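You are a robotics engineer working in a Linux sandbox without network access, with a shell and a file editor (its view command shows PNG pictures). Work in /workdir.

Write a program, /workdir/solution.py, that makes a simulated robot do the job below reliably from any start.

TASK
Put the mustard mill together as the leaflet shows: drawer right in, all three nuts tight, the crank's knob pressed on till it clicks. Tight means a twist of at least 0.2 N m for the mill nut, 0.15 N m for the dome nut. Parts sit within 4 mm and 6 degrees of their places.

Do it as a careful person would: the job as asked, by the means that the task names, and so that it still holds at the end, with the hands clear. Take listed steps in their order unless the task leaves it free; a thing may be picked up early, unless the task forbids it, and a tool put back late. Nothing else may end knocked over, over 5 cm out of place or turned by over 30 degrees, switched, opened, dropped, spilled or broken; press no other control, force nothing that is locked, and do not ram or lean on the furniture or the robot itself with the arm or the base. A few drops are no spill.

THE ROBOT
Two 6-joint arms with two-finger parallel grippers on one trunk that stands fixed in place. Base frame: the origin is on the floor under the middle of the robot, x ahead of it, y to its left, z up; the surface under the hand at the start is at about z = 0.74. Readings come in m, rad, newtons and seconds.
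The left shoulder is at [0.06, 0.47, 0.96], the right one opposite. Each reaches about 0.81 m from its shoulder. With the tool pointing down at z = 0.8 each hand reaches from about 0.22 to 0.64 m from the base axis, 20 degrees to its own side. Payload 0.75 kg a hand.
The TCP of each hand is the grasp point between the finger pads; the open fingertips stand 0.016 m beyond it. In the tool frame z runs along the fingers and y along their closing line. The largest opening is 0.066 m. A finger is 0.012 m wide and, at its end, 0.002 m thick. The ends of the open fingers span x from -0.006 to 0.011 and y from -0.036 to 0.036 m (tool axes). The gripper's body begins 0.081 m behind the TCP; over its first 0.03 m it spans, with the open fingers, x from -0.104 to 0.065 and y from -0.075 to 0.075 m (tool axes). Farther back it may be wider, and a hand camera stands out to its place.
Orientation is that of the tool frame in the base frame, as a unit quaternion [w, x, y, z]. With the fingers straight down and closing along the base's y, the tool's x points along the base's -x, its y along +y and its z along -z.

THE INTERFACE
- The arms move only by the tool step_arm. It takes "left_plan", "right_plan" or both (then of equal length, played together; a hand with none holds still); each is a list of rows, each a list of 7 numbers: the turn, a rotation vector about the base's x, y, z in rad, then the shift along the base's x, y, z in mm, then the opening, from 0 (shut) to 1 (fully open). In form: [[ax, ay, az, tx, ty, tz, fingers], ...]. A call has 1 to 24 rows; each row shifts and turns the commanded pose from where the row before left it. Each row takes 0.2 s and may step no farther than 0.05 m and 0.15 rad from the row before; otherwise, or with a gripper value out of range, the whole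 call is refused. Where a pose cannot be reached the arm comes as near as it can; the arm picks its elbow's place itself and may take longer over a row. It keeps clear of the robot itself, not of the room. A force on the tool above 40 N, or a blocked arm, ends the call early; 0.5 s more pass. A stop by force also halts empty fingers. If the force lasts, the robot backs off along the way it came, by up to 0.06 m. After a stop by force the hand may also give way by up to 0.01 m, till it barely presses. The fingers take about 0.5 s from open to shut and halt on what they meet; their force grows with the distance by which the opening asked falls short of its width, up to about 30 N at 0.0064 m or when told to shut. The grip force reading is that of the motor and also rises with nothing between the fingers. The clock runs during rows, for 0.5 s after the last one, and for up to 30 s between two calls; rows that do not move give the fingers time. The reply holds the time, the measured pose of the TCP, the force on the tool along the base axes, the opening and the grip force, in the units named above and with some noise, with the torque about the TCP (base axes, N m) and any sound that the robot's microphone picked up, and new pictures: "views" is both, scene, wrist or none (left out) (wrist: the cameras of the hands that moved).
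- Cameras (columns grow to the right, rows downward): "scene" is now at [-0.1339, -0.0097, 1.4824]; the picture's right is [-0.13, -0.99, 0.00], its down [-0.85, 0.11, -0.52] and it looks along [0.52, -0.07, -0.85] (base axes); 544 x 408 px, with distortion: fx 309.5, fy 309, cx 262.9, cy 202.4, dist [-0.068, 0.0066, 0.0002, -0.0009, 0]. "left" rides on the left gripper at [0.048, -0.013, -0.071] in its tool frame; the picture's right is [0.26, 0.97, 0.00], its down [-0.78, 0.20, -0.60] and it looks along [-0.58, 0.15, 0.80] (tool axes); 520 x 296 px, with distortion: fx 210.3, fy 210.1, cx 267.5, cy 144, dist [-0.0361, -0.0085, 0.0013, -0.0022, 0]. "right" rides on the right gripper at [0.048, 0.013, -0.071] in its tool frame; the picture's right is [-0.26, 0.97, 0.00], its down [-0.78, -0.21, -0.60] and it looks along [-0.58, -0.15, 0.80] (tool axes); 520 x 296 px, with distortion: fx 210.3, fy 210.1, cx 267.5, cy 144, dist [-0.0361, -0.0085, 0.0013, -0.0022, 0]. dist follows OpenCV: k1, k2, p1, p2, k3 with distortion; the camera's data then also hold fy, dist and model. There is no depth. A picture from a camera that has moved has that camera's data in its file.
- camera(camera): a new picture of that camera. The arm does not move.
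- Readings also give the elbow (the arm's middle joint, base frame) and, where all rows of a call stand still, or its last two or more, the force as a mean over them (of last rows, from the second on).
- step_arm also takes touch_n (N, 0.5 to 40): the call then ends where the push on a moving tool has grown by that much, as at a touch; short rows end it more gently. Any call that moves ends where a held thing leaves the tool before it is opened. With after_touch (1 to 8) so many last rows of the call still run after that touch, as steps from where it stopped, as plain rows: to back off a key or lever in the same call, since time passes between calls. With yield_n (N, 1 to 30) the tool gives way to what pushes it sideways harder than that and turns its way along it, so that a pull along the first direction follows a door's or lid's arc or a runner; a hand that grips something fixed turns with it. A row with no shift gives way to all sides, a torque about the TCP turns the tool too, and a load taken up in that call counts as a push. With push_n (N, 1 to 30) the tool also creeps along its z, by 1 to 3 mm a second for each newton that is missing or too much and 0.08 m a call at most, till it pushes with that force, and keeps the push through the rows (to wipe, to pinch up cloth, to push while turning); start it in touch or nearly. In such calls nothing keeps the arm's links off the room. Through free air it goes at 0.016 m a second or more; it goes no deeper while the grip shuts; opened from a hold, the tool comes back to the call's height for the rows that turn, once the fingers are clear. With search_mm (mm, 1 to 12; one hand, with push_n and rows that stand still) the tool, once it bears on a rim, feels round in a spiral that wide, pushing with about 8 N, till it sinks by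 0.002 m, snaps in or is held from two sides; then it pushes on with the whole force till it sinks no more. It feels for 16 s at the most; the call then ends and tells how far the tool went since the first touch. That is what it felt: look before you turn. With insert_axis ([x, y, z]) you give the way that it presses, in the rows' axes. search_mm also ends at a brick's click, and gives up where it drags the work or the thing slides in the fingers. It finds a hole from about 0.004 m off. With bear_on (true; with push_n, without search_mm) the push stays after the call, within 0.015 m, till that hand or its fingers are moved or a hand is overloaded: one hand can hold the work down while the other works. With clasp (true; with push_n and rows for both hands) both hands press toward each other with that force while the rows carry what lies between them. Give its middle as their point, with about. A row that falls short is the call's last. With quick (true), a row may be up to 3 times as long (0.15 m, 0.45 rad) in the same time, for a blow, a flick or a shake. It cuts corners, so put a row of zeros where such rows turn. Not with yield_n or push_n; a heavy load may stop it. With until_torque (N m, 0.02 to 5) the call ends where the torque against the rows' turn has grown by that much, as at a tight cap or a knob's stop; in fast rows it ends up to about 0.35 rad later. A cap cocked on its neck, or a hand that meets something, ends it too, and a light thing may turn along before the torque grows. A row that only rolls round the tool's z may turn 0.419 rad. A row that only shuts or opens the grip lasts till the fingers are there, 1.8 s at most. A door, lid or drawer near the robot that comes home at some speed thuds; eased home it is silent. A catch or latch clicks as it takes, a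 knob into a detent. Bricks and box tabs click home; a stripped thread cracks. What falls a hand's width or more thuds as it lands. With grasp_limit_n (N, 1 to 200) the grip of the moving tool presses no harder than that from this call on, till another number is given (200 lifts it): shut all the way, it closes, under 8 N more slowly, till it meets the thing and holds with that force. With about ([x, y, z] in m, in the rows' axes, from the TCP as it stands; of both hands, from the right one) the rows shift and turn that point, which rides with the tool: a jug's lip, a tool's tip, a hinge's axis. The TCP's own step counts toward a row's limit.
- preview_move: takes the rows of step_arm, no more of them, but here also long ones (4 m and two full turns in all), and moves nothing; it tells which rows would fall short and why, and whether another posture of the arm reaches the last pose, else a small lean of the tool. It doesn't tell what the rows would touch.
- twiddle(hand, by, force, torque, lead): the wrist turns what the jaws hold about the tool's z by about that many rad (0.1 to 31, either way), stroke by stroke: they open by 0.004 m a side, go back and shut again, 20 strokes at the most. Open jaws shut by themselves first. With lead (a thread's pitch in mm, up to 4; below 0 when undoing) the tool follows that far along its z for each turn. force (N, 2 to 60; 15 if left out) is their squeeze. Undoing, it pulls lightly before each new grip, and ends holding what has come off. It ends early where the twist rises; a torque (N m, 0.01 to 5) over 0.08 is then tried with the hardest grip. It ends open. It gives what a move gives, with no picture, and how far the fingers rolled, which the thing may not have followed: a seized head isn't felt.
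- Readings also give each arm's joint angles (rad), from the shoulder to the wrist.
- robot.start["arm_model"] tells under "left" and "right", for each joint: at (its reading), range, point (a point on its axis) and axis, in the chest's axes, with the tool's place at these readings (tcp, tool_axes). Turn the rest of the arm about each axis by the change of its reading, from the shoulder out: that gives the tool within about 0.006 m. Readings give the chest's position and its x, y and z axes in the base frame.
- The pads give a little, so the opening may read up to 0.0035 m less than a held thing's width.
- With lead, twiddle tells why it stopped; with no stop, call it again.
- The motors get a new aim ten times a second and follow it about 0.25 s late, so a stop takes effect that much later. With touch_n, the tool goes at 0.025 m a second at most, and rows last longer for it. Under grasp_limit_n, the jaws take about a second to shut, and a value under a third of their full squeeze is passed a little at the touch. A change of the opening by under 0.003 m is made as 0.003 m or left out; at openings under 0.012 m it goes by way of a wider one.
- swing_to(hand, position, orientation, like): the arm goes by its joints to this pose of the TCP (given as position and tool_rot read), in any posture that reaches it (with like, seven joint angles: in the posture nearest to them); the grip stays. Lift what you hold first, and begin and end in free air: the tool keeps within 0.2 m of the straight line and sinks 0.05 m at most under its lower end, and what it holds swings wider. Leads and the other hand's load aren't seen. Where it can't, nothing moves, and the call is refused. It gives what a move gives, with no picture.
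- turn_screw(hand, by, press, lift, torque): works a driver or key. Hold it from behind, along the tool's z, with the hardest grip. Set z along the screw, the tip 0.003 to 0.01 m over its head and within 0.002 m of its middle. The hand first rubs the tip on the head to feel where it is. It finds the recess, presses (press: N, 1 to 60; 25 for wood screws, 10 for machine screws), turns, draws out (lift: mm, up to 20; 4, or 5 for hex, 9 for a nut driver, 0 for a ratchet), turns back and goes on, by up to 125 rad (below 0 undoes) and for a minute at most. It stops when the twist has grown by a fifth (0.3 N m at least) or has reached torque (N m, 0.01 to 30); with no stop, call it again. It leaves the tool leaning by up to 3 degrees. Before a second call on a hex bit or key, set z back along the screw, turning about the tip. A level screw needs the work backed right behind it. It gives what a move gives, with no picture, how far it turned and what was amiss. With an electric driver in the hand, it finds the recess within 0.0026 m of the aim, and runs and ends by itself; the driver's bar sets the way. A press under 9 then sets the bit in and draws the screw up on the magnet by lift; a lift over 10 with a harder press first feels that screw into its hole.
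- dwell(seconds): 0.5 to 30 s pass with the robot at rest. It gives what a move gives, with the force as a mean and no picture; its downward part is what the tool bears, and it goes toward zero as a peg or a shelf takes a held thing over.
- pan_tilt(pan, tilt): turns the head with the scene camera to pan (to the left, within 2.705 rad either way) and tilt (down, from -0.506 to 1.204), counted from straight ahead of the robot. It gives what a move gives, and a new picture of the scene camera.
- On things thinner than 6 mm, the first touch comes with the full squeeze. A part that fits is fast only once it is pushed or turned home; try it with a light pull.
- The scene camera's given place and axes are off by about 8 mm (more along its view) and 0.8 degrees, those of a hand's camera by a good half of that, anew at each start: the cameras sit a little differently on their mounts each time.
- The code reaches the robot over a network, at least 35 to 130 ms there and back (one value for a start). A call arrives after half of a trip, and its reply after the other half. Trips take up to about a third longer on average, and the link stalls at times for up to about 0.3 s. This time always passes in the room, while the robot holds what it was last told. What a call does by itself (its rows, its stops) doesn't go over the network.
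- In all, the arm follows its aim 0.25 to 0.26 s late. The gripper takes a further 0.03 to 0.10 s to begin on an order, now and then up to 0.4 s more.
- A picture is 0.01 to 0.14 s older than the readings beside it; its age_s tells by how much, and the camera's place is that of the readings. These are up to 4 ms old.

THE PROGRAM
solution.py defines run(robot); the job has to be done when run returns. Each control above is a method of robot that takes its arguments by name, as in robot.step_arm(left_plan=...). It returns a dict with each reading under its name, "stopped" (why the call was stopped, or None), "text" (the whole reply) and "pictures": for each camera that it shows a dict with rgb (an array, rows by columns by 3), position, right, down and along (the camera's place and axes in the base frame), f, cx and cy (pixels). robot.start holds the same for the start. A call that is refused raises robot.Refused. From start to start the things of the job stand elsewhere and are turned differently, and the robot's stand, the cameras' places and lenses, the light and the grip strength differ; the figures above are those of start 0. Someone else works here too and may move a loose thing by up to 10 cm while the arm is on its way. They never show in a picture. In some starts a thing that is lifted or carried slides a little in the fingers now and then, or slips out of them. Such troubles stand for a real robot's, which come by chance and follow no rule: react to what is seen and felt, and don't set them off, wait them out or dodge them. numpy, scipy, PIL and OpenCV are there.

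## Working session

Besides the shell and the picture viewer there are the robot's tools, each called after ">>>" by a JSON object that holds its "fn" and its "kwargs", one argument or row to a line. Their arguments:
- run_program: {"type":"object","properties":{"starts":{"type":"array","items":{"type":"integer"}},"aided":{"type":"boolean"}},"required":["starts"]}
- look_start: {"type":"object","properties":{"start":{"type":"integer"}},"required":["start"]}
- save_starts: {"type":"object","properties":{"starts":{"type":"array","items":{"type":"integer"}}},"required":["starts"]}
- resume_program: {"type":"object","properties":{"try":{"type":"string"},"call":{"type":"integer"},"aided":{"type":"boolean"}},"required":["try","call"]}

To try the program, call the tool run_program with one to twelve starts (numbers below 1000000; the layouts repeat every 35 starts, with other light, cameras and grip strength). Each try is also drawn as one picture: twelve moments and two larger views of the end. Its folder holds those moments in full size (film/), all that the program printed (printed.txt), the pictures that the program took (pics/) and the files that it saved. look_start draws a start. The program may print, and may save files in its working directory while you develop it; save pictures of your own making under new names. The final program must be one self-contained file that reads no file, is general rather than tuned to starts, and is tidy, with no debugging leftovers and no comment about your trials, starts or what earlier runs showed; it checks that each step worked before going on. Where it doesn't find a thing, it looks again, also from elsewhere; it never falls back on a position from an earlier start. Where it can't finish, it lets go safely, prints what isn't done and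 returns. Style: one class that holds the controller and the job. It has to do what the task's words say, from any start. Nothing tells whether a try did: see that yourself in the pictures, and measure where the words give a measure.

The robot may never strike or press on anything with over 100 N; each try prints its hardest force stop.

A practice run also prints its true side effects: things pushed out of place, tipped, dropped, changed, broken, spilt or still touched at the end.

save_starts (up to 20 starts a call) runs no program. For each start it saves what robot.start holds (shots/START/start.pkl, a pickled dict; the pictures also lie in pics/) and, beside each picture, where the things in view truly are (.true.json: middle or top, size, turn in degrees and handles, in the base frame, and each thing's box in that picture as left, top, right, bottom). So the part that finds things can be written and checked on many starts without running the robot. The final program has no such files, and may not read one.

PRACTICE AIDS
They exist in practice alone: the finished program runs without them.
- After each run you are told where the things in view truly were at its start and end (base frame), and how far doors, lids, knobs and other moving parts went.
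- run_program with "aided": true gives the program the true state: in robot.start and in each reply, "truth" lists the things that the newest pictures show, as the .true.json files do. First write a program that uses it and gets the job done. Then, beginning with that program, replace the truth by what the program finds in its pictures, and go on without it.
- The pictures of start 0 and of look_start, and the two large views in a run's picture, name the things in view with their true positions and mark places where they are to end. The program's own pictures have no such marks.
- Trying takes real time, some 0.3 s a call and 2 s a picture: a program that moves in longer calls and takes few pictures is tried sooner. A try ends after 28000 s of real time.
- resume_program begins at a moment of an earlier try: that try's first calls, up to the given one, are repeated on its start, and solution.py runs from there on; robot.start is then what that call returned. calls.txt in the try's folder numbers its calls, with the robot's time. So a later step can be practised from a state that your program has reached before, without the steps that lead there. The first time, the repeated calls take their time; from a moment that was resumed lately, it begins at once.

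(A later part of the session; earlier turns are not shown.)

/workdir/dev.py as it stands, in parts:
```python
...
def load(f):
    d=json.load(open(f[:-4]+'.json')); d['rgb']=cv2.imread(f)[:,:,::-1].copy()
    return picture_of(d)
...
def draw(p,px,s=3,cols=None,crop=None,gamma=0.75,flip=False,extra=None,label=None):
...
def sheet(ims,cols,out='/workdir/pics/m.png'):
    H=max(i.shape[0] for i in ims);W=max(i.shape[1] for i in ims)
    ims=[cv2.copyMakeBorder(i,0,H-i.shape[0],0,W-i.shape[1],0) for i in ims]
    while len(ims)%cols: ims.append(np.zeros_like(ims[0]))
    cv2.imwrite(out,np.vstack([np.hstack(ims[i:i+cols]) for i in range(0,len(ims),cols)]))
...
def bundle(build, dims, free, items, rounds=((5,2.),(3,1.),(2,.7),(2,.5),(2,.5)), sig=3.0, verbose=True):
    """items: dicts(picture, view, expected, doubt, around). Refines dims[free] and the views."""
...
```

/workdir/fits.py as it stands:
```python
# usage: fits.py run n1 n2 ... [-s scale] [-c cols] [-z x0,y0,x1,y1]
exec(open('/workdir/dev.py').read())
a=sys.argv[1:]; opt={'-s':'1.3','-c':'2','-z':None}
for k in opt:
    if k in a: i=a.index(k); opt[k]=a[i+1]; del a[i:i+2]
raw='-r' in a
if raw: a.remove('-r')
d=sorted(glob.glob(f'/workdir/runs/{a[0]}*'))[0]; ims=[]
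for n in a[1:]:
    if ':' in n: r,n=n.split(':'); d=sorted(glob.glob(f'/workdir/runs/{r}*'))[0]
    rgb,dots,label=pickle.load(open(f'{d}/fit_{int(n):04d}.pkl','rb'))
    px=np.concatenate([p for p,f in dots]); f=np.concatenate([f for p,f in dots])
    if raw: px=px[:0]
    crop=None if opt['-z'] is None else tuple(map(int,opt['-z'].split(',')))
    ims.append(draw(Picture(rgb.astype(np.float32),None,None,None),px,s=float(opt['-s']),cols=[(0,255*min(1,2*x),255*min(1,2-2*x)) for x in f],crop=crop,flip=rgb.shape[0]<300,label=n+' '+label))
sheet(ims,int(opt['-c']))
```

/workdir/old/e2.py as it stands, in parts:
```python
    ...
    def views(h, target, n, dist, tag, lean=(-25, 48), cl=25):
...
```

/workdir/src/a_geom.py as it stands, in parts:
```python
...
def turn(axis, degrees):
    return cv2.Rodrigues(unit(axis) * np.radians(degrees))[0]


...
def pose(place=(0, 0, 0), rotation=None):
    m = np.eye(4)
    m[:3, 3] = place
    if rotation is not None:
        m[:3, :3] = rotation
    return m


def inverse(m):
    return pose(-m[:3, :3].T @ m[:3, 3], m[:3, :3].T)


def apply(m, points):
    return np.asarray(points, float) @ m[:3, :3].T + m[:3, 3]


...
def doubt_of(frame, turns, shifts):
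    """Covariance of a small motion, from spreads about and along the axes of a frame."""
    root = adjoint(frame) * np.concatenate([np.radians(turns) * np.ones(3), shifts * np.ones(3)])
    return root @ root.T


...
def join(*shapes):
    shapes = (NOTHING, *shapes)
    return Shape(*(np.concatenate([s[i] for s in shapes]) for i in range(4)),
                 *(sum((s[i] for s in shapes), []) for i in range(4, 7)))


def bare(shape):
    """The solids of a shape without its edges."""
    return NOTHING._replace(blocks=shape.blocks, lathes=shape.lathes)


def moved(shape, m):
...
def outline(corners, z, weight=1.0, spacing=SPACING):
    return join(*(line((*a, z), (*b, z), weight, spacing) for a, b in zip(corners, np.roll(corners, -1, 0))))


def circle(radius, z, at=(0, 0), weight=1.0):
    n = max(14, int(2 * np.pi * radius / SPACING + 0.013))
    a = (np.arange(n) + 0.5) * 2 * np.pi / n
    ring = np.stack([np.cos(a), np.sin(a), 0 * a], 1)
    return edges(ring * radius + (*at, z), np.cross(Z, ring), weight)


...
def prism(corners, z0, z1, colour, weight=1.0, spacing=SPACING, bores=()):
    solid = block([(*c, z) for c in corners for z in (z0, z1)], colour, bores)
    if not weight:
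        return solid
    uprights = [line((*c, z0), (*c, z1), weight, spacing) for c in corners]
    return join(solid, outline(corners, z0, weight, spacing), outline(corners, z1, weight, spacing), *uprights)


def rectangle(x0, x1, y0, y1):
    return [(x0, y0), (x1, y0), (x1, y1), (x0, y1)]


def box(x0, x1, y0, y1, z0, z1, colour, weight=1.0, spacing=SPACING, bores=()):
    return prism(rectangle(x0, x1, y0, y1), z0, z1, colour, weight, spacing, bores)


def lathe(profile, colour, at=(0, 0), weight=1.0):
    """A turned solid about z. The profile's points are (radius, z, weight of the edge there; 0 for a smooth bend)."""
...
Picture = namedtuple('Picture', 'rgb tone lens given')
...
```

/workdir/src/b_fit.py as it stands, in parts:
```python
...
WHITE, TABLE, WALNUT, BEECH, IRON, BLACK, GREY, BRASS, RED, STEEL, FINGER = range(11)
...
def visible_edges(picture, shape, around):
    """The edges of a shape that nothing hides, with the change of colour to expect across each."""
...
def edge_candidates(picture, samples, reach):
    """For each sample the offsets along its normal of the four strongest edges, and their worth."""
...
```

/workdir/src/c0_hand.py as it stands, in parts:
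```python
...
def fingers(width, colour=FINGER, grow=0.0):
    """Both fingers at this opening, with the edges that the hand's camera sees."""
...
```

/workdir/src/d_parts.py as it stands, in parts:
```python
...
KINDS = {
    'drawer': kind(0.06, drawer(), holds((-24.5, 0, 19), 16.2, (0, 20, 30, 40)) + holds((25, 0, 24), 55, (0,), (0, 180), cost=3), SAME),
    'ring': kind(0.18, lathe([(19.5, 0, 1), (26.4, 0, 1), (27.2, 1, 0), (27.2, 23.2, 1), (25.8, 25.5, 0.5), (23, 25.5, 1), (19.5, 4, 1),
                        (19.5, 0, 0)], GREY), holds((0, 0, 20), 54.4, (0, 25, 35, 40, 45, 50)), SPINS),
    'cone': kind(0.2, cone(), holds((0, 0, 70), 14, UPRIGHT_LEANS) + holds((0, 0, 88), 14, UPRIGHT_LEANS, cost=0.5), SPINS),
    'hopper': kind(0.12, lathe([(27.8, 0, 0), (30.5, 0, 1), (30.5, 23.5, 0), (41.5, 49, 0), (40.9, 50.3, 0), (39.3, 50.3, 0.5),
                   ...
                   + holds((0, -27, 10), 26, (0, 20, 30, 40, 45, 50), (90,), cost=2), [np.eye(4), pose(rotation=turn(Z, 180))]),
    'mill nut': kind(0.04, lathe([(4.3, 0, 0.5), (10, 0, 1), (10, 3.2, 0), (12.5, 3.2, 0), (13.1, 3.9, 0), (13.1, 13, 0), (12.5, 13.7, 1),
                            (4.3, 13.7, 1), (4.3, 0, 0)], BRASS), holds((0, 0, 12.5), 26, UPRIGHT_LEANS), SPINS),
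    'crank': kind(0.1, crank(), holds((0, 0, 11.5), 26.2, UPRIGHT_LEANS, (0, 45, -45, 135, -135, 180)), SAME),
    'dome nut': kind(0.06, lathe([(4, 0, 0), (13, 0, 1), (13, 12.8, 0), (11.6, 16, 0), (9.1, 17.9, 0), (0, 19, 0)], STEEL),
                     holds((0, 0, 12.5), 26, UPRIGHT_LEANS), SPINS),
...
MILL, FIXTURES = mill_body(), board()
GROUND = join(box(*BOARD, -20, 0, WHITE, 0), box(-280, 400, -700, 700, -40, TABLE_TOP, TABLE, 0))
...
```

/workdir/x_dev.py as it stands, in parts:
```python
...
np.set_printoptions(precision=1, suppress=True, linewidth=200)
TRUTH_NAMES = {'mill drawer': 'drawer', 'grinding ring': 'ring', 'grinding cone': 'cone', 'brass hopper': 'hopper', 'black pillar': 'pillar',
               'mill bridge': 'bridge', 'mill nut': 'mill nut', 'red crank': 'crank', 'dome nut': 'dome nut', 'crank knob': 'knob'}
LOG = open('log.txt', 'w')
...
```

```bash
cd /workdir; cat > lg.sh <<'EOF'
# usage: lg.sh run from-pattern to-pattern [grep -v pattern]
sed -n "/$2/,/$3/p" runs/$1/log.txt | grep -v "${4:-zzzz}" | sed 's/  */ /g; s/\[ /[/g' | cut -c1-170
EOF
sh lg.sh 022_start32 PLAN zzz | head -50; for r in 022_start8 022_start5; do echo $r; grep -A1 -E "PASSED" runs/$r/log.txt >/dev/null; grep -B1 -E "PASSED|true" runs/$r/log.txt | grep -v -E "^--|look" | sed 's/  */ /g; s/\[ /[/g; s/ F .*//' | cut -c1-130 | grep -v PASSED; done
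```

```text
[16 40s] PLAN drawer left [-50.4 0. 9.5] cost 3.6 pick az 0 lean 0 place az 0 lean 0 0.1s
[18 45s] look l left 0.92/145 0.0mm 0.1d; drawer 0.73/282 2.1mm 1.7d
[21 48s] look l left 0.91/145 0.1mm 0.1d; drawer 0.67/288 0.4mm 0.3d
[28 54s] at [-174.4 149.1 28.1] miss [-0.3 0.5 -1.9] tilt 1.6 yaw -0.1 F [0.6 0.1 -6.9]
[29 54s] look l drawer 0.63/167 1.0mm 1.6d
[29 54s] width 16.8 in hand [-0.5 1.2 -1.3 -0.8 -0.1 -0.5]
[31 58s] look l drawer 0.58/177 6.9mm 7.3d; mill 0.46/33 3.3mm 0.4d
[31 58s] in hand [-5.2 -3.7 1.1 -0.7 -0.1 -2.6]
[32 58s] look l drawer 0.60/178 0.1mm 0.6d; mill! 0.44/33 0.2mm 0.0d
[33 60s] at [-141.4 2.4 11.9] miss [2. 2.4 2.4] tilt 0.3 yaw 0.1 F [4.7 -11.6 1.4]
[34 60s] look l drawer 0.62/166 1.5mm 1.1d
[35 61s] at [-139.9 0.9 7.9] miss [0.5 0.9 -1.6] tilt 0.5 yaw -0.1 F [-8.9 13.1 8.8]
[36 62s] at [-139. 0. 7.9] miss [-1.1 0. -1.6] tilt 0.6 yaw -0.1 F [-7.5 13.5 7.7]
[37 63s] at [-137.9 -1.5 8.1] miss [-8.5 -1.5 -1.4] tilt 1.1 yaw -0.3 F [-13. 16.8 8.4]
[38 64s] at [-145.5 3.2 8.1] miss [2.9 3.2 -1.4] tilt 0.2 yaw 0.3 F [8.2 -13. -2.9]
[39 64s] look l drawer 0.62/132 4.3mm 4.8d
[40 66s] at [-143.4 1.7 11.2] miss [0. 1.7 1.2] tilt 0.3 yaw 0.2 F [-9.5 14.1 9.1]
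[41 66s] look l drawer 0.59/133 0.6mm 0.9d
[42 67s] at [-141.1 -0.7 11.2] miss [-0.7 -0.7 1.2] tilt 0.2 yaw 0.0 F [-10.9 13.2 9.9]
[43 68s] at [-139.8 -2. 11.4] miss [-1.9 -2. 1.4] tilt 0.3 yaw 0.0 F [-10.1 13.6 11. ]
[44 69s] at [-137.9 -3. 11. ] miss [-8.5 -3. 1. ] tilt 0.7 yaw -0.3 F [-15.2 17. 12.9]
[45 70s] at [-140.4 1.2 11.2] miss [8. 1.2 1.2] tilt 0.5 yaw 0.1 F [9.4 -14.3 0. ]
[46 70s] look l drawer 0.63/132 0.8mm 1.1d
[47 71s] at [-140.4 1.8 11. ] miss [3. 1.8 1. ] tilt 0.2 yaw 0.1 F [-7.8 15.6 11.5]
[48 71s] look l drawer 0.66/131 0.4mm 0.6d
[49 72s] at [-139.3 0.2 10.9] miss [1.1 0.2 0.9] tilt 0.4 yaw 0.6 F [-8.4 15.2 12.5]
[50 73s] at [-138.9 -0.3 10.8] miss [-1. -0.3 0.8] tilt 0.3 yaw 0.3 F [-10.8 13.3 13.4]
[51 75s] at [-137.6 -1.9 10.5] miss [-8.2 -1.9 0.5] tilt 1.1 yaw -0.6 F [-15.3 19.7 14.2]
[52 76s] at [-140.8 -0. 10.6] miss [7.6 -0. 0.6] tilt 0.3 yaw -0.4 F [9.9 -13. -1.3]
[53 76s] look l drawer 0.67/128 0.6mm 0.7d
[54 77s] at [-140.5 0.1 10.6] miss [2.9 -0.4 1.1] tilt 0.1 yaw -0.4 F [-7.2 12. 8.9]
[55 77s] look l drawer 0.69/130 0.3mm 0.4d
[56 78s] at [-140.3 -0.2 10.7] miss [0.1 -0.7 1.2] tilt 0.6 yaw -0.3 F [5. -7.5 13.1]
[57 79s] at [-140.1 -0.2 10.7] miss [-2.2 -0.7 1.2] tilt 0.5 yaw -0.3 F [-9.1 14. 12.1]
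[58 80s] at [-137.2 -2.8 10.6] miss [-7.8 -3.3 1.1] tilt 0.4 yaw -0.5 F [-12.3 14.2 15.1]
[59 82s] at [-140.4 -0.3 10.9] miss [8. -0.8 1.4] tilt 1.5 yaw -0.1 F [9. -12.8 3.7]
[60 82s] look l drawer 0.63/131 0.6mm 0.7d
[61 83s] at [-140.6 -0.8 10.7] miss [2.8 -1.3 1.2] tilt 0.3 yaw 0.1 F [-9.1 16.1 13.8]
[62 83s] look l drawer 0.63/133 0.5mm 0.7d
[63 84s] at [-140.5 -0.9 11.1] miss [-0.1 -1.4 1.6] tilt 0.4 yaw 0.1 F [-9. 13.6 15.6]
[64 84s] at [-140.4 -1. 11. ] miss [-2.5 -1.5 1.5] tilt 0.5 yaw -0.0 F [-7.4 8.1 15.5]
[65 86s] at [-137.4 -3.1 11. ] miss [-8. -3.6 1.5] tilt 0.8 yaw -0.9 F [-12.2 13.2 17.6]
[66 87s] at [-140.8 0.9 10.2] miss [7.6 0.4 0.7] tilt 1.2 yaw -0.5 F [9.3 -13.9 4.4]
[67 87s] look l drawer 0.61/128 0.2mm 0.3d
[68 88s] at [-141.6 1.7 9.9] miss [1.8 1.2 0.4] tilt 0.4 yaw -0.3 F [-7.5 12.8 15.2]
[69 88s] look l drawer 0.61/128 0.1mm 0.2d
[70 89s] at [-141.4 1.7 9.9] miss [-1. 1.2 0.4] tilt 0.4 yaw -0.0 F [-7.7 12.9 14.4]
[71 90s] at [-141. 0.9 9.8] miss [-3.1 0.4 0.3] tilt 0.4 yaw -0.1 F [-9.8 13.8 12.5]
[72 92s] at [-137.8 -2.5 9.8] miss [-8.4 -3. 0.3] tilt 1.4 yaw -0.9 F [-15.8 20.3 14.3]
[73 93s] at [-139.5 -1.7 10. ] miss [8.9 -2.2 0.5] tilt 0.4 yaw -0.2 F [9.9 -14.5 0.2]
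022_start8
[37 71s] at [-128.6 0.4 9.5] miss [0.8 0.4 0. ] tilt 0.2 yaw -0.2
[42 78s] drawer: true [-25. 0. 30.] yaw -90.0 tilt 0 | believed [-25.4 0.1 30.7] tilt 3.5 yaw -0
[67 119s] at [-0.7 -0.5 58.3] miss [-0.7 -0.5 0.1] tilt 0.3 yaw 14.9
[72 125s] ring: true [0. 1. 72.] yaw 45.0 tilt 0 | believed [0.9 1.4 69.8] tilt 0.4 yaw 15
[96 160s] at [-0.4 -0.6 76.1] miss [-0.4 -0.6 -0.2] tilt 0.2 yaw 15.0
[102 164s] at [-1.2 0.8 52.5] miss [-1.2 0.8 2.2] tilt 0.3 yaw 15.0
[107 170s] cone: true [0. 1. 112.] yaw 2.0 tilt 0 | believed [0.8 0.7 111.9] tilt 0.3 yaw 16
[129 203s] at [-0.2 0.1 162.9] miss [-0.2 0.1 -3.3] tilt 0.4 yaw -0.1
[135 212s] at [-0.4 -0.4 73.9] miss [-0.4 -0.4 -1.8] tilt 0.1 yaw -0.6
[140 217s] hopper: true [1. 0. 92.] yaw 106.0 tilt 0 | believed [0.5 0.9 91. ] tilt 0.8 yaw -0
[162 247s] at [-0.4 -55.3 136.5] miss [-0.4 -0.3 -2.8] tilt 0.2 yaw 74.8
[167 254s] pillar 1: true [0. -53. 96.] yaw -90.0 tilt 0 | believed [-0.1 -54.1 94.5] tilt 1.4 yaw 75
[189 281s] ASIDE pillar 2: true [-190. 31. 29.] yaw 39.0 tilt 0 | believed [-192. 31.3 25.8] tilt 1.1 yaw 104
[209 310s] at [-1.2 54.6 137.8] miss [-1.2 -0.4 -1.5] tilt 0.2 yaw -89.9
[214 318s] pillar 2: true [1. 54. 96.] yaw 72.0 tilt 0 | believed [0.8 54.2 94.2] tilt 0.5 yaw -90
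[231 339s] at [-0.8 0.1 165.5] miss [-0.8 0.1 -1.3] tilt 0.3 yaw 180.0
[237 343s] at [0. 0.8 139.4] miss [0. 0.8 -4.9] tilt 0.4 yaw -179.9
[243 348s] at [-0.6 -0.7 139.3] miss [-0.6 -0.7 0. ] tilt 0.5 yaw -179.6
[248 353s] bridge: true [1. 0. 130.] yaw -90.0 tilt 0 | believed [0.6 -0.9 128.4] tilt 1.1 yaw -180
022_start5
[38 70s] at [-128.9 -0.6 8.9] miss [0.5 -0.6 -0.6] tilt 0.4 yaw 0.1
[43 78s] drawer: true [-27. 0. 30.] yaw -88.0 tilt 0 | believed [-27.4 -0.4 29.9] tilt 1.6 yaw 1
[64 101s] at [-0.8 -0.2 58.5] miss [-0.8 -0.2 0.3] tilt 0.1 yaw 15.1
[69 106s] ring: true [1. 1. 72.] yaw 1.0 tilt 0 | believed [0.7 0.9 70.3] tilt 0.4 yaw 15
[93 144s] at [1.3 1.3 79.1] miss [1.3 1.3 2.8] tilt 0.2 yaw 14.9
[99 148s] at [1.5 1. 52.9] miss [1.5 1. 2.6] tilt 0.4 yaw 14.8
[104 153s] cone: true [-1. 0. 112.] yaw 150.0 tilt 0 | believed [0.1 0.2 111.5] tilt 0.5 yaw 15
[125 186s] at [-1.4 -0.9 162.1] miss [-1.4 -0.9 -4.1] tilt 0.5 yaw 0.1
[131 194s] at [-0.2 0.5 72.8] miss [-0.2 0.5 -2.9] tilt 0.8 yaw -0.4
[136 200s] hopper: true [1. -1. 92.] yaw 104.0 tilt 0 | believed [1. -1.2 91. ] tilt 0.5 yaw -0
[160 231s] at [0.1 -54.5 140.3] miss [0.1 0.5 1. ] tilt 0.4 yaw 89.9
[165 238s] pillar 1: true [1. -54. 96.] yaw -105.0 tilt 0 | believed [0.8 -53.2 94.1] tilt 1.2 yaw 90
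[185 264s] ASIDE pillar 2: true [-191. 2. 29.] yaw -45.0 tilt 0 | believed [-192.3 1.6 26.1] tilt 0.5 yaw 105
[209 296s] at [-1.3 53.8 140.5] miss [-1.3 -1.2 1.2] tilt 0.8 yaw -75.1
[214 304s] pillar 2: true [-1. 54. 96.] yaw -16.0 tilt 0 | believed [-0.3 52.8 93.6] tilt 1.2 yaw -75
[243 335s] at [0.3 0.3 168.5] miss [0.3 0.3 1.7] tilt 0.6 yaw 179.4
[256 346s] at [-0.8 -0.6 143.1] miss [0.2 -0.6 -1.2] tilt 0.8 yaw -179.9
[262 350s] at [-0.5 -0. 136.8] miss [-0.5 -0. -2.5] tilt 0.4 yaw -179.8
[267 355s] bridge: true [0. 0. 130.] yaw -90.0 tilt 0 | believed [-0.3 -0.7 128.4] tilt 0.7 yaw -180
```

```bash
cd /workdir && grep -n "def " dev.py | cut -c1-140; sed -n '/^def bundle/,/^def [a-z]/p' dev.py
```

```text
4:def load(f):
7:def pic(run,n,h): return load(glob.glob(f'/workdir/runs/{run}*/pics/{n:03d}_{h}.png')[0])
8:def draw(p,px,s=3,cols=None,crop=None,gamma=0.75,flip=False,extra=None,label=None):
14:    def dots(px,cols,c0):
23:def sheet(ims,cols,out='/workdir/pics/m.png'):
28:def readings(run):
36:def tool_of(r,h):
38:def overlay(p,shape,view,around=(),**k):
48:def bundle(build, dims, free, items, rounds=((5,2.),(3,1.),(2,.7),(2,.5),(2,.5)), sig=3.0, verbose=True):
89:def rough_fingers(w,grow=7):
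95:def part_views(name,maxd=200):
106:def upright(it,half,size=380,gamma=.7,pts=None,cols=None):
def bundle(build, dims, free, items, rounds=((5,2.),(3,1.),(2,.7),(2,.5),(2,.5)), sig=3.0, verbose=True):
    """items: dicts(picture, view, expected, doubt, around). Refines dims[free] and the views."""
    dims=dict(dims); d0=np.array([dims[k] for k in free],float); nd=len(free)
    for reach,sc in rounds:
        base=build(dims); pert=[build({**dims,k:dims[k]+1e-4}) for k in free]
        data=[]
        for it in items:
            p=it['picture']; sh=moved(base,it['view']); s=visible_edges(p,sh,it.get('around',()))
            if len(s.points)<8: data.append(None); continue
            P0=edges_seen_from(sh,np.zeros(3))[0]; idx=cKDTree(P0).query(s.points)[1]
            Jd=np.zeros((len(idx),nd))
            for j,q in enumerate(pert):
                P1=edges_seen_from(moved(q,it['view']),np.zeros(3))[0]
                if len(P1)==len(P0): Jd[:,j]=((project(p.lens,P1[idx])-s.pixels)*s.normals).sum(1)/1e-4
            Jp=(pixel_motion(p.lens,s.points)*s.normals[:,:,None]).sum(1)
            pl,w=edge_candidates(p,s,reach)
            prior=np.linalg.inv(it['doubt']+doubt_of(it['expected'],1e-3,1e-3))
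            data.append([s,Jd,Jp,pl,w,prior,motion_of(it['view']@inverse(it['expected'])),np.zeros(6)])
        dd=np.zeros(nd); cur=np.array([dims[k] for k in free],float)
        for _ in range(6):
            A=np.eye(nd)/sig**2; b=-(cur-d0)/sig**2; keep=[]; ms=[]
            for D in data:
                if D is None: keep.append(None); continue
                s,Jd,Jp,pl,w,prior,sf,mo=D
                mi=pl-(Jd@dd+Jp@mo)[:,None]; be=w**2*np.exp(-.5*(mi/sc)**2); be/=be.sum(1,keepdims=True)+.04
                tr=s.weights*be.sum(1)/(1.5*sc)**2; wa=(be*pl).sum(1)/np.maximum(be.sum(1),1e-9)
                Hi=np.linalg.inv(Jp.T@(Jp*tr[:,None])+prior); B=Jp.T@(Jd*tr[:,None]); g=Jp.T@(tr*wa)-prior@sf
                A+=Jd.T@(Jd*tr[:,None])-B.T@Hi@B; b+=Jd.T@(tr*wa)-B.T@Hi@g; keep.append((Hi,B,g))
                ms.append(np.average((np.minimum(2*w,1)*np.exp(-.5*(mi/.8)**2)).max(1),weights=s.weights))
            dd=np.linalg.solve(A,b)
            for D,K in zip(data,keep):
                if D: D[7]=K[0]@(K[2]-K[1]@dd)
        for k,v in zip(free,dd): dims[k]+=v
        for it,D in zip(items,data):
            if D:
                m=D[7]; c=D[0].points.mean(0)
                it['view']=pose(m[3:]+np.cross(m[:3],c))@turned_about(c,turn_of(m[:3]))@it['view']
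    if verbose:
        sd=np.sqrt(np.diag(np.linalg.inv(A)))
        print(' '.join(f'{k}={dims[k]:.2f}({s:.2f})' for k,s in zip(free,sd))); print('match',np.array(ms))
    return dims
def rough_fingers(w,grow=7):
```

```bash
cd /workdir && python3 fits.py 022_start5 69 -r -s 3.4 -c 1 -z 90,0,460,200 && cp pics/m.png pics/m2.png && ls runs/022_start5/fit_* | xargs -n1 basename | tr -d 'fit_.pkl' | tr '\n' ' ' && python3 fits.py 022_start5 14 -r -s 3.4 -c 1 -z 90,40,460,240 && python3 -c "
import cv2,numpy as np
cv2.imwrite('pics/m.png',np.vstack([cv2.imread('pics/m2.png'),cv2.imread('pics/m.png')]))"
```

```text
0006 0008 0012 0014 0019 0021 0029 0032 0033 0035 0043 0045 0048 0056 0058 0059 0061 0069 0073 0076 0084 0087 0088 0090 0094 0096 0104 0109 0111 0117 0119 0120 0122 0126 0128 0136 0140 0144 0152 0154 0155 0157 0165 0167 0169 0177 0180 0185 0190 0193 0201 0203 0204 0206 0214 0216 0220 0228 0230 0231 0233 0238 0240 0244 0246 0251 0253 0257 0259 0267 
```

View /workdir/pics/m.png

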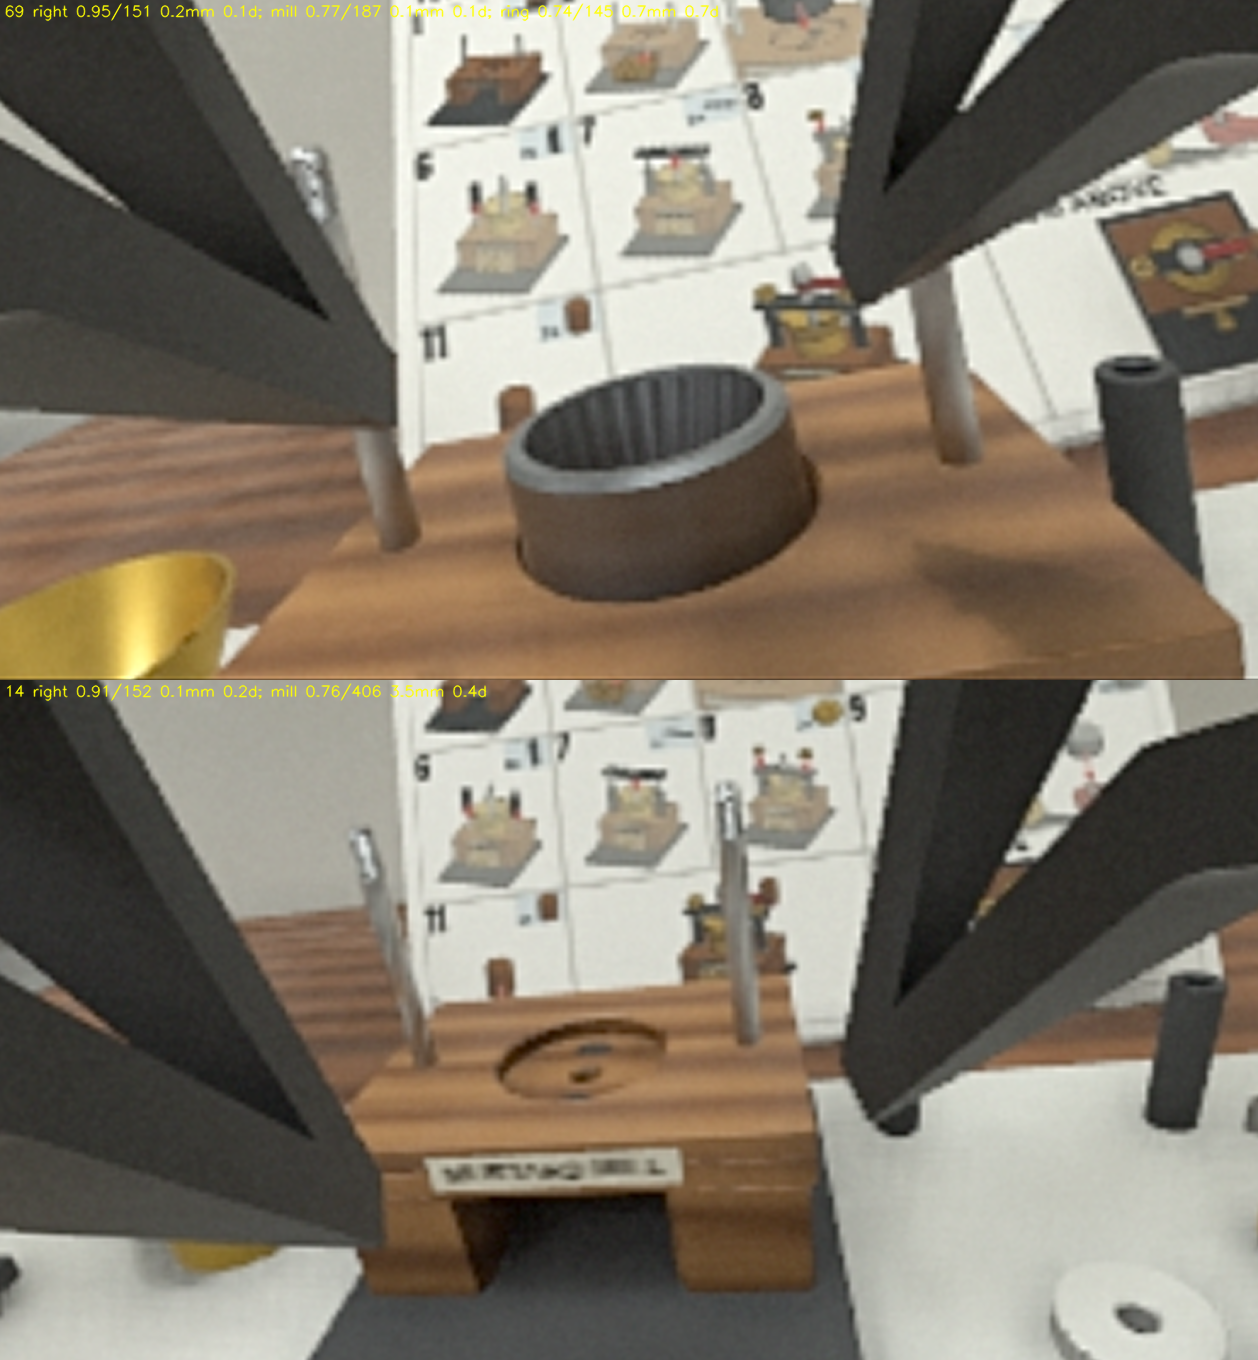

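```bash
cd /workdir && cat > t_ba.py <<'EOF'
exec(open('dev.py').read())
import re
src=open('dev.py').read(); src=src[src.index('def bundle'):src.index('def rough_fingers')]
src=src.replace("base=build(dims); pert=[build({**dims,k:dims[k]+1e-4}) for k in free]","B0=build(dims); PB=[build({**dims,k:dims[k]+1e-4}) for k in free]")
src=src.replace("p=it['picture']; sh=","base=compose(B0,it); pert=[compose(b,it) for b in PB]; p=it['picture']; sh=")
exec(src)
def kind_of(n): return KINDS[n.rstrip(' 12')]
def build(d):
    H=d['H']
    parts=[box(d['x0'],d['x1'],-d['bw'],d['bw'],d['b0'],d['base'],IRON,spacing=4),
      box(d['tf'],d['tb'],-d['tw'],d['tw'],d['H0'],H,WALNUT,spacing=3,bores=[(0,0,d['rr'])]),
      circle(d['rr'],H),circle(d['rr'],d['Hr'],weight=.5),circle(d['rh'],d['Hr']), box(-35,35,-35,35,d['H0'],d['Hr'],WALNUT,0)]
    for sg in (1,-1):
        parts.append(prism([(d['wf'],sg*d['wo']),(d['wf'],sg*d['wi']),(d['wf']+d['wc'],sg*d['wj']),(d['wb'],sg*d['wj']),(d['wb'],sg*d['wo'])],d['base'],d['H0'],WALNUT,.5,spacing=3))
        parts.append(lathe([(d['rs'],H,.5),(d['rs'],d['top']-1,0),(d['rs']-1,d['top'],.7),(0,d['top'],0)],STEEL,at=(0,sg*d['sy'])))
    parts.append(moved(outline(rectangle(d['l0'],d['l1'],-d['lw'],d['lw']),0),pose((d['tf']-.3,0,0),turn(Y,-90))))
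    parts.append(outline(rectangle(d['B0'],d['B1'],-380,380),0,spacing=8))
    return join(*parts),d
def compose(B,it):
    m,d=B; return join(m,it['extra'],*[moved(kind_of(n).shape,pose(Z*d[k])@T) for n,k,T in it['seated']])
D=dict(x0=-118.3,x1=62,bw=78,b0=1,base=10,H=66,tf=-50.4,tb=53,tw=70.3,H0=50,rr=28.1,Hr=58,rh=4,wf=-50,wb=50.6,wi=32,wj=29.3,wc=5,wo=68,rs=4,sy=54.5,top=146,l0=50.4,l1=64.4,lw=36,B0=-225,B1=85,
       zr=59,zc=51,zh=67,zp=67,zb=125,zd=12)
NAMES={'grinding ring':'ring','grinding cone':'cone','brass hopper':'hopper','black pillar':'pillar','mill nut':'mill nut','dome nut':'dome nut','mill bridge':'bridge','mill drawer':'drawer'}
items=[]
for run in sys.argv[1:]:
    for f in sorted(glob.glob(f'runs/{run}/bel_*.pkl')):
        b=pickle.load(open(f,'rb')); rgb=pickle.load(open(f.replace('bel_','fit_'),'rb'))[0].astype(np.float32)
        p=Picture(rgb,cv2.GaussianBlur(np.log(rgb+40.),(0,0),.6),b['lens'],None); view=inverse(b['cam'])
        extra=[];seated=[];around=[moved(GROUND,pose(-3*Z)),bare(FIXTURES),moved(bare(fingers(b['width'],grow=1)),b['tool'])]
        for n,T in b['parts'].items():
            k=kind_of(n); c=apply(T,k.middle); s=n.rstrip(' 12')
            os_=[o for o in b['truth'] if NAMES.get(o['name'])==s and np.linalg.norm(np.array(o['centre'])*1000-b['axis']-c)<6 and o['tilt']==0]
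            if n in b['held'] or not os_: around.append(moved(bare(k.shape),T)); continue
            o=os_[0]; c=np.array(o['centre'])*1000-b['axis']; R=turn(Z,o['yaw']+90)
            T=pose(c*(1,1,0),R)@pose(-k.middle*(1,1,0))
            if np.hypot(*c[:2])<70 and c[2]>25: seated.append((n,'z'+s[0],T))
            else: extra.append(moved(k.shape,pose(Z*(7 if s=='bridge' else 0))@T))
        it=dict(picture=p,view=view,expected=view,doubt=doubt_of(view@pose(Z*60),.6,2.),around=[moved(join(*around),view)],extra=join(*extra),seated=seated,f=f)
        if len(visible_edges(p,moved(build(D)[0],view),it['around']).points)>150: items.append(it)
items=items[::max(1,len(items)//70)]; print(len(items))
D=bundle(build,D,list(D),items,sig=2.5,rounds=((6,2.5),(4,1.5),(3,1.),(2,.7),(2,.5),(2,.5)))
pickle.dump([(it['f'],it['view']) for it in items],open('/tmp/views.pkl','wb'))
ims=[]
for it in items[3::len(items)//4][:4]:
    s=visible_edges(it['picture'],moved(compose(build(D),it),it['view']),it['around']); pl,w=edge_candidates(it['picture'],s,2); f=(np.minimum(2*w,1)*np.exp(-.5*(pl/.8)**2)).max(1)
    ims.append(draw(it['picture'],s.pixels,s=1.6,cols=[(0,255*min(1,2*a),255*min(1,2-2*a)) for a in f],flip=True))
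sheet(ims,2)
EOF
(time python3 t_ba.py 022_start8 > /tmp/a.txt 2>&1 & python3 t_ba.py 022_start5 > /tmp/b.txt 2>&1; wait); head -c 1200 /tmp/a.txt; echo; head -c 1200 /tmp/b.txt
```

```text
38
x0=-117.48(0.06) x1=61.96(0.22) bw=77.28(0.05) b0=2.46(0.06) base=10.54(0.05) H=66.41(0.04) tf=-50.15(0.04) tb=52.86(0.08) tw=69.82(0.05) H0=49.97(0.05) rr=28.81(0.03) Hr=60.28(0.08) rh=0.07(0.09) wf=-49.63(0.10) wb=50.16(0.23) wi=31.93(0.20) wj=29.29(0.22) wc=5.13(0.47) wo=67.66(0.10) rs=3.87(0.01) sy=54.37(0.02) top=146.48(0.08) l0=52.30(0.07) l1=64.08(0.06) lw=35.63(0.12) B0=-224.23(0.08) B1=85.39(0.13) zr=59.39(0.06) zc=52.47(0.09) zh=66.93(0.06) zp=67.33(0.08) zb=125.20(0.13) zd=12.99(0.05)
match [0.7  0.72 0.67 0.69 0.82 0.69 0.69 0.74 0.72 0.68 0.68 0.69 0.77 0.77 0.79 0.76 0.8  0.76 0.74 0.73 0.77 0.7  0.7  0.7  0.69 0.68 0.67 0.7  0.77 0.74 0.69 0.72 0.72 0.74 0.74 0.66 0.73 0.68]

45
x0=-117.74(0.05) x1=61.57(0.20) bw=77.41(0.05) b0=2.72(0.06) base=10.87(0.05) H=66.77(0.03) tf=-50.45(0.04) tb=52.09(0.08) tw=69.75(0.04) H0=50.20(0.05) rr=28.73(0.04) Hr=59.17(0.08) rh=2.53(0.09) wf=-50.29(0.07) wb=50.06(0.17) wi=31.78(0.12) wj=30.26(0.21) wc=8.51(0.44) wo=67.27(0.08) rs=3.91(0.01) sy=54.19(0.03) top=146.52(0.07) l0=52.72(0.06) l1=64.22(0.05) lw=35.06(0.09) B0=-225.98(0.06) B1=84.73(0.11) zr=59.50(0.06) zc=52.32(0.09) zh=66.84(0.06) zp=67.56(0.08) zb=124.85(0.14) zd=12.89(0.04)
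match [0.72 0.74 0.72 0.72 0.71 0.7  0.71 0.68 0.68 0.67 0.72 0.71 0.8  0.79 0.81 0.81 0.72 0.76 0.78 0.83 0.83 0.81 0.8  0.71 0.71 0.6  0.78 0.71 0.81 0.81 0.8  0.73 0.79 0.84 0.71 0.71 0.72 0.71 0.65
 0.73 0.73 0.78 0.75 0.76 0.75]
real	0m31.181s
user	0m30.633s
sys	0m0.273s
```

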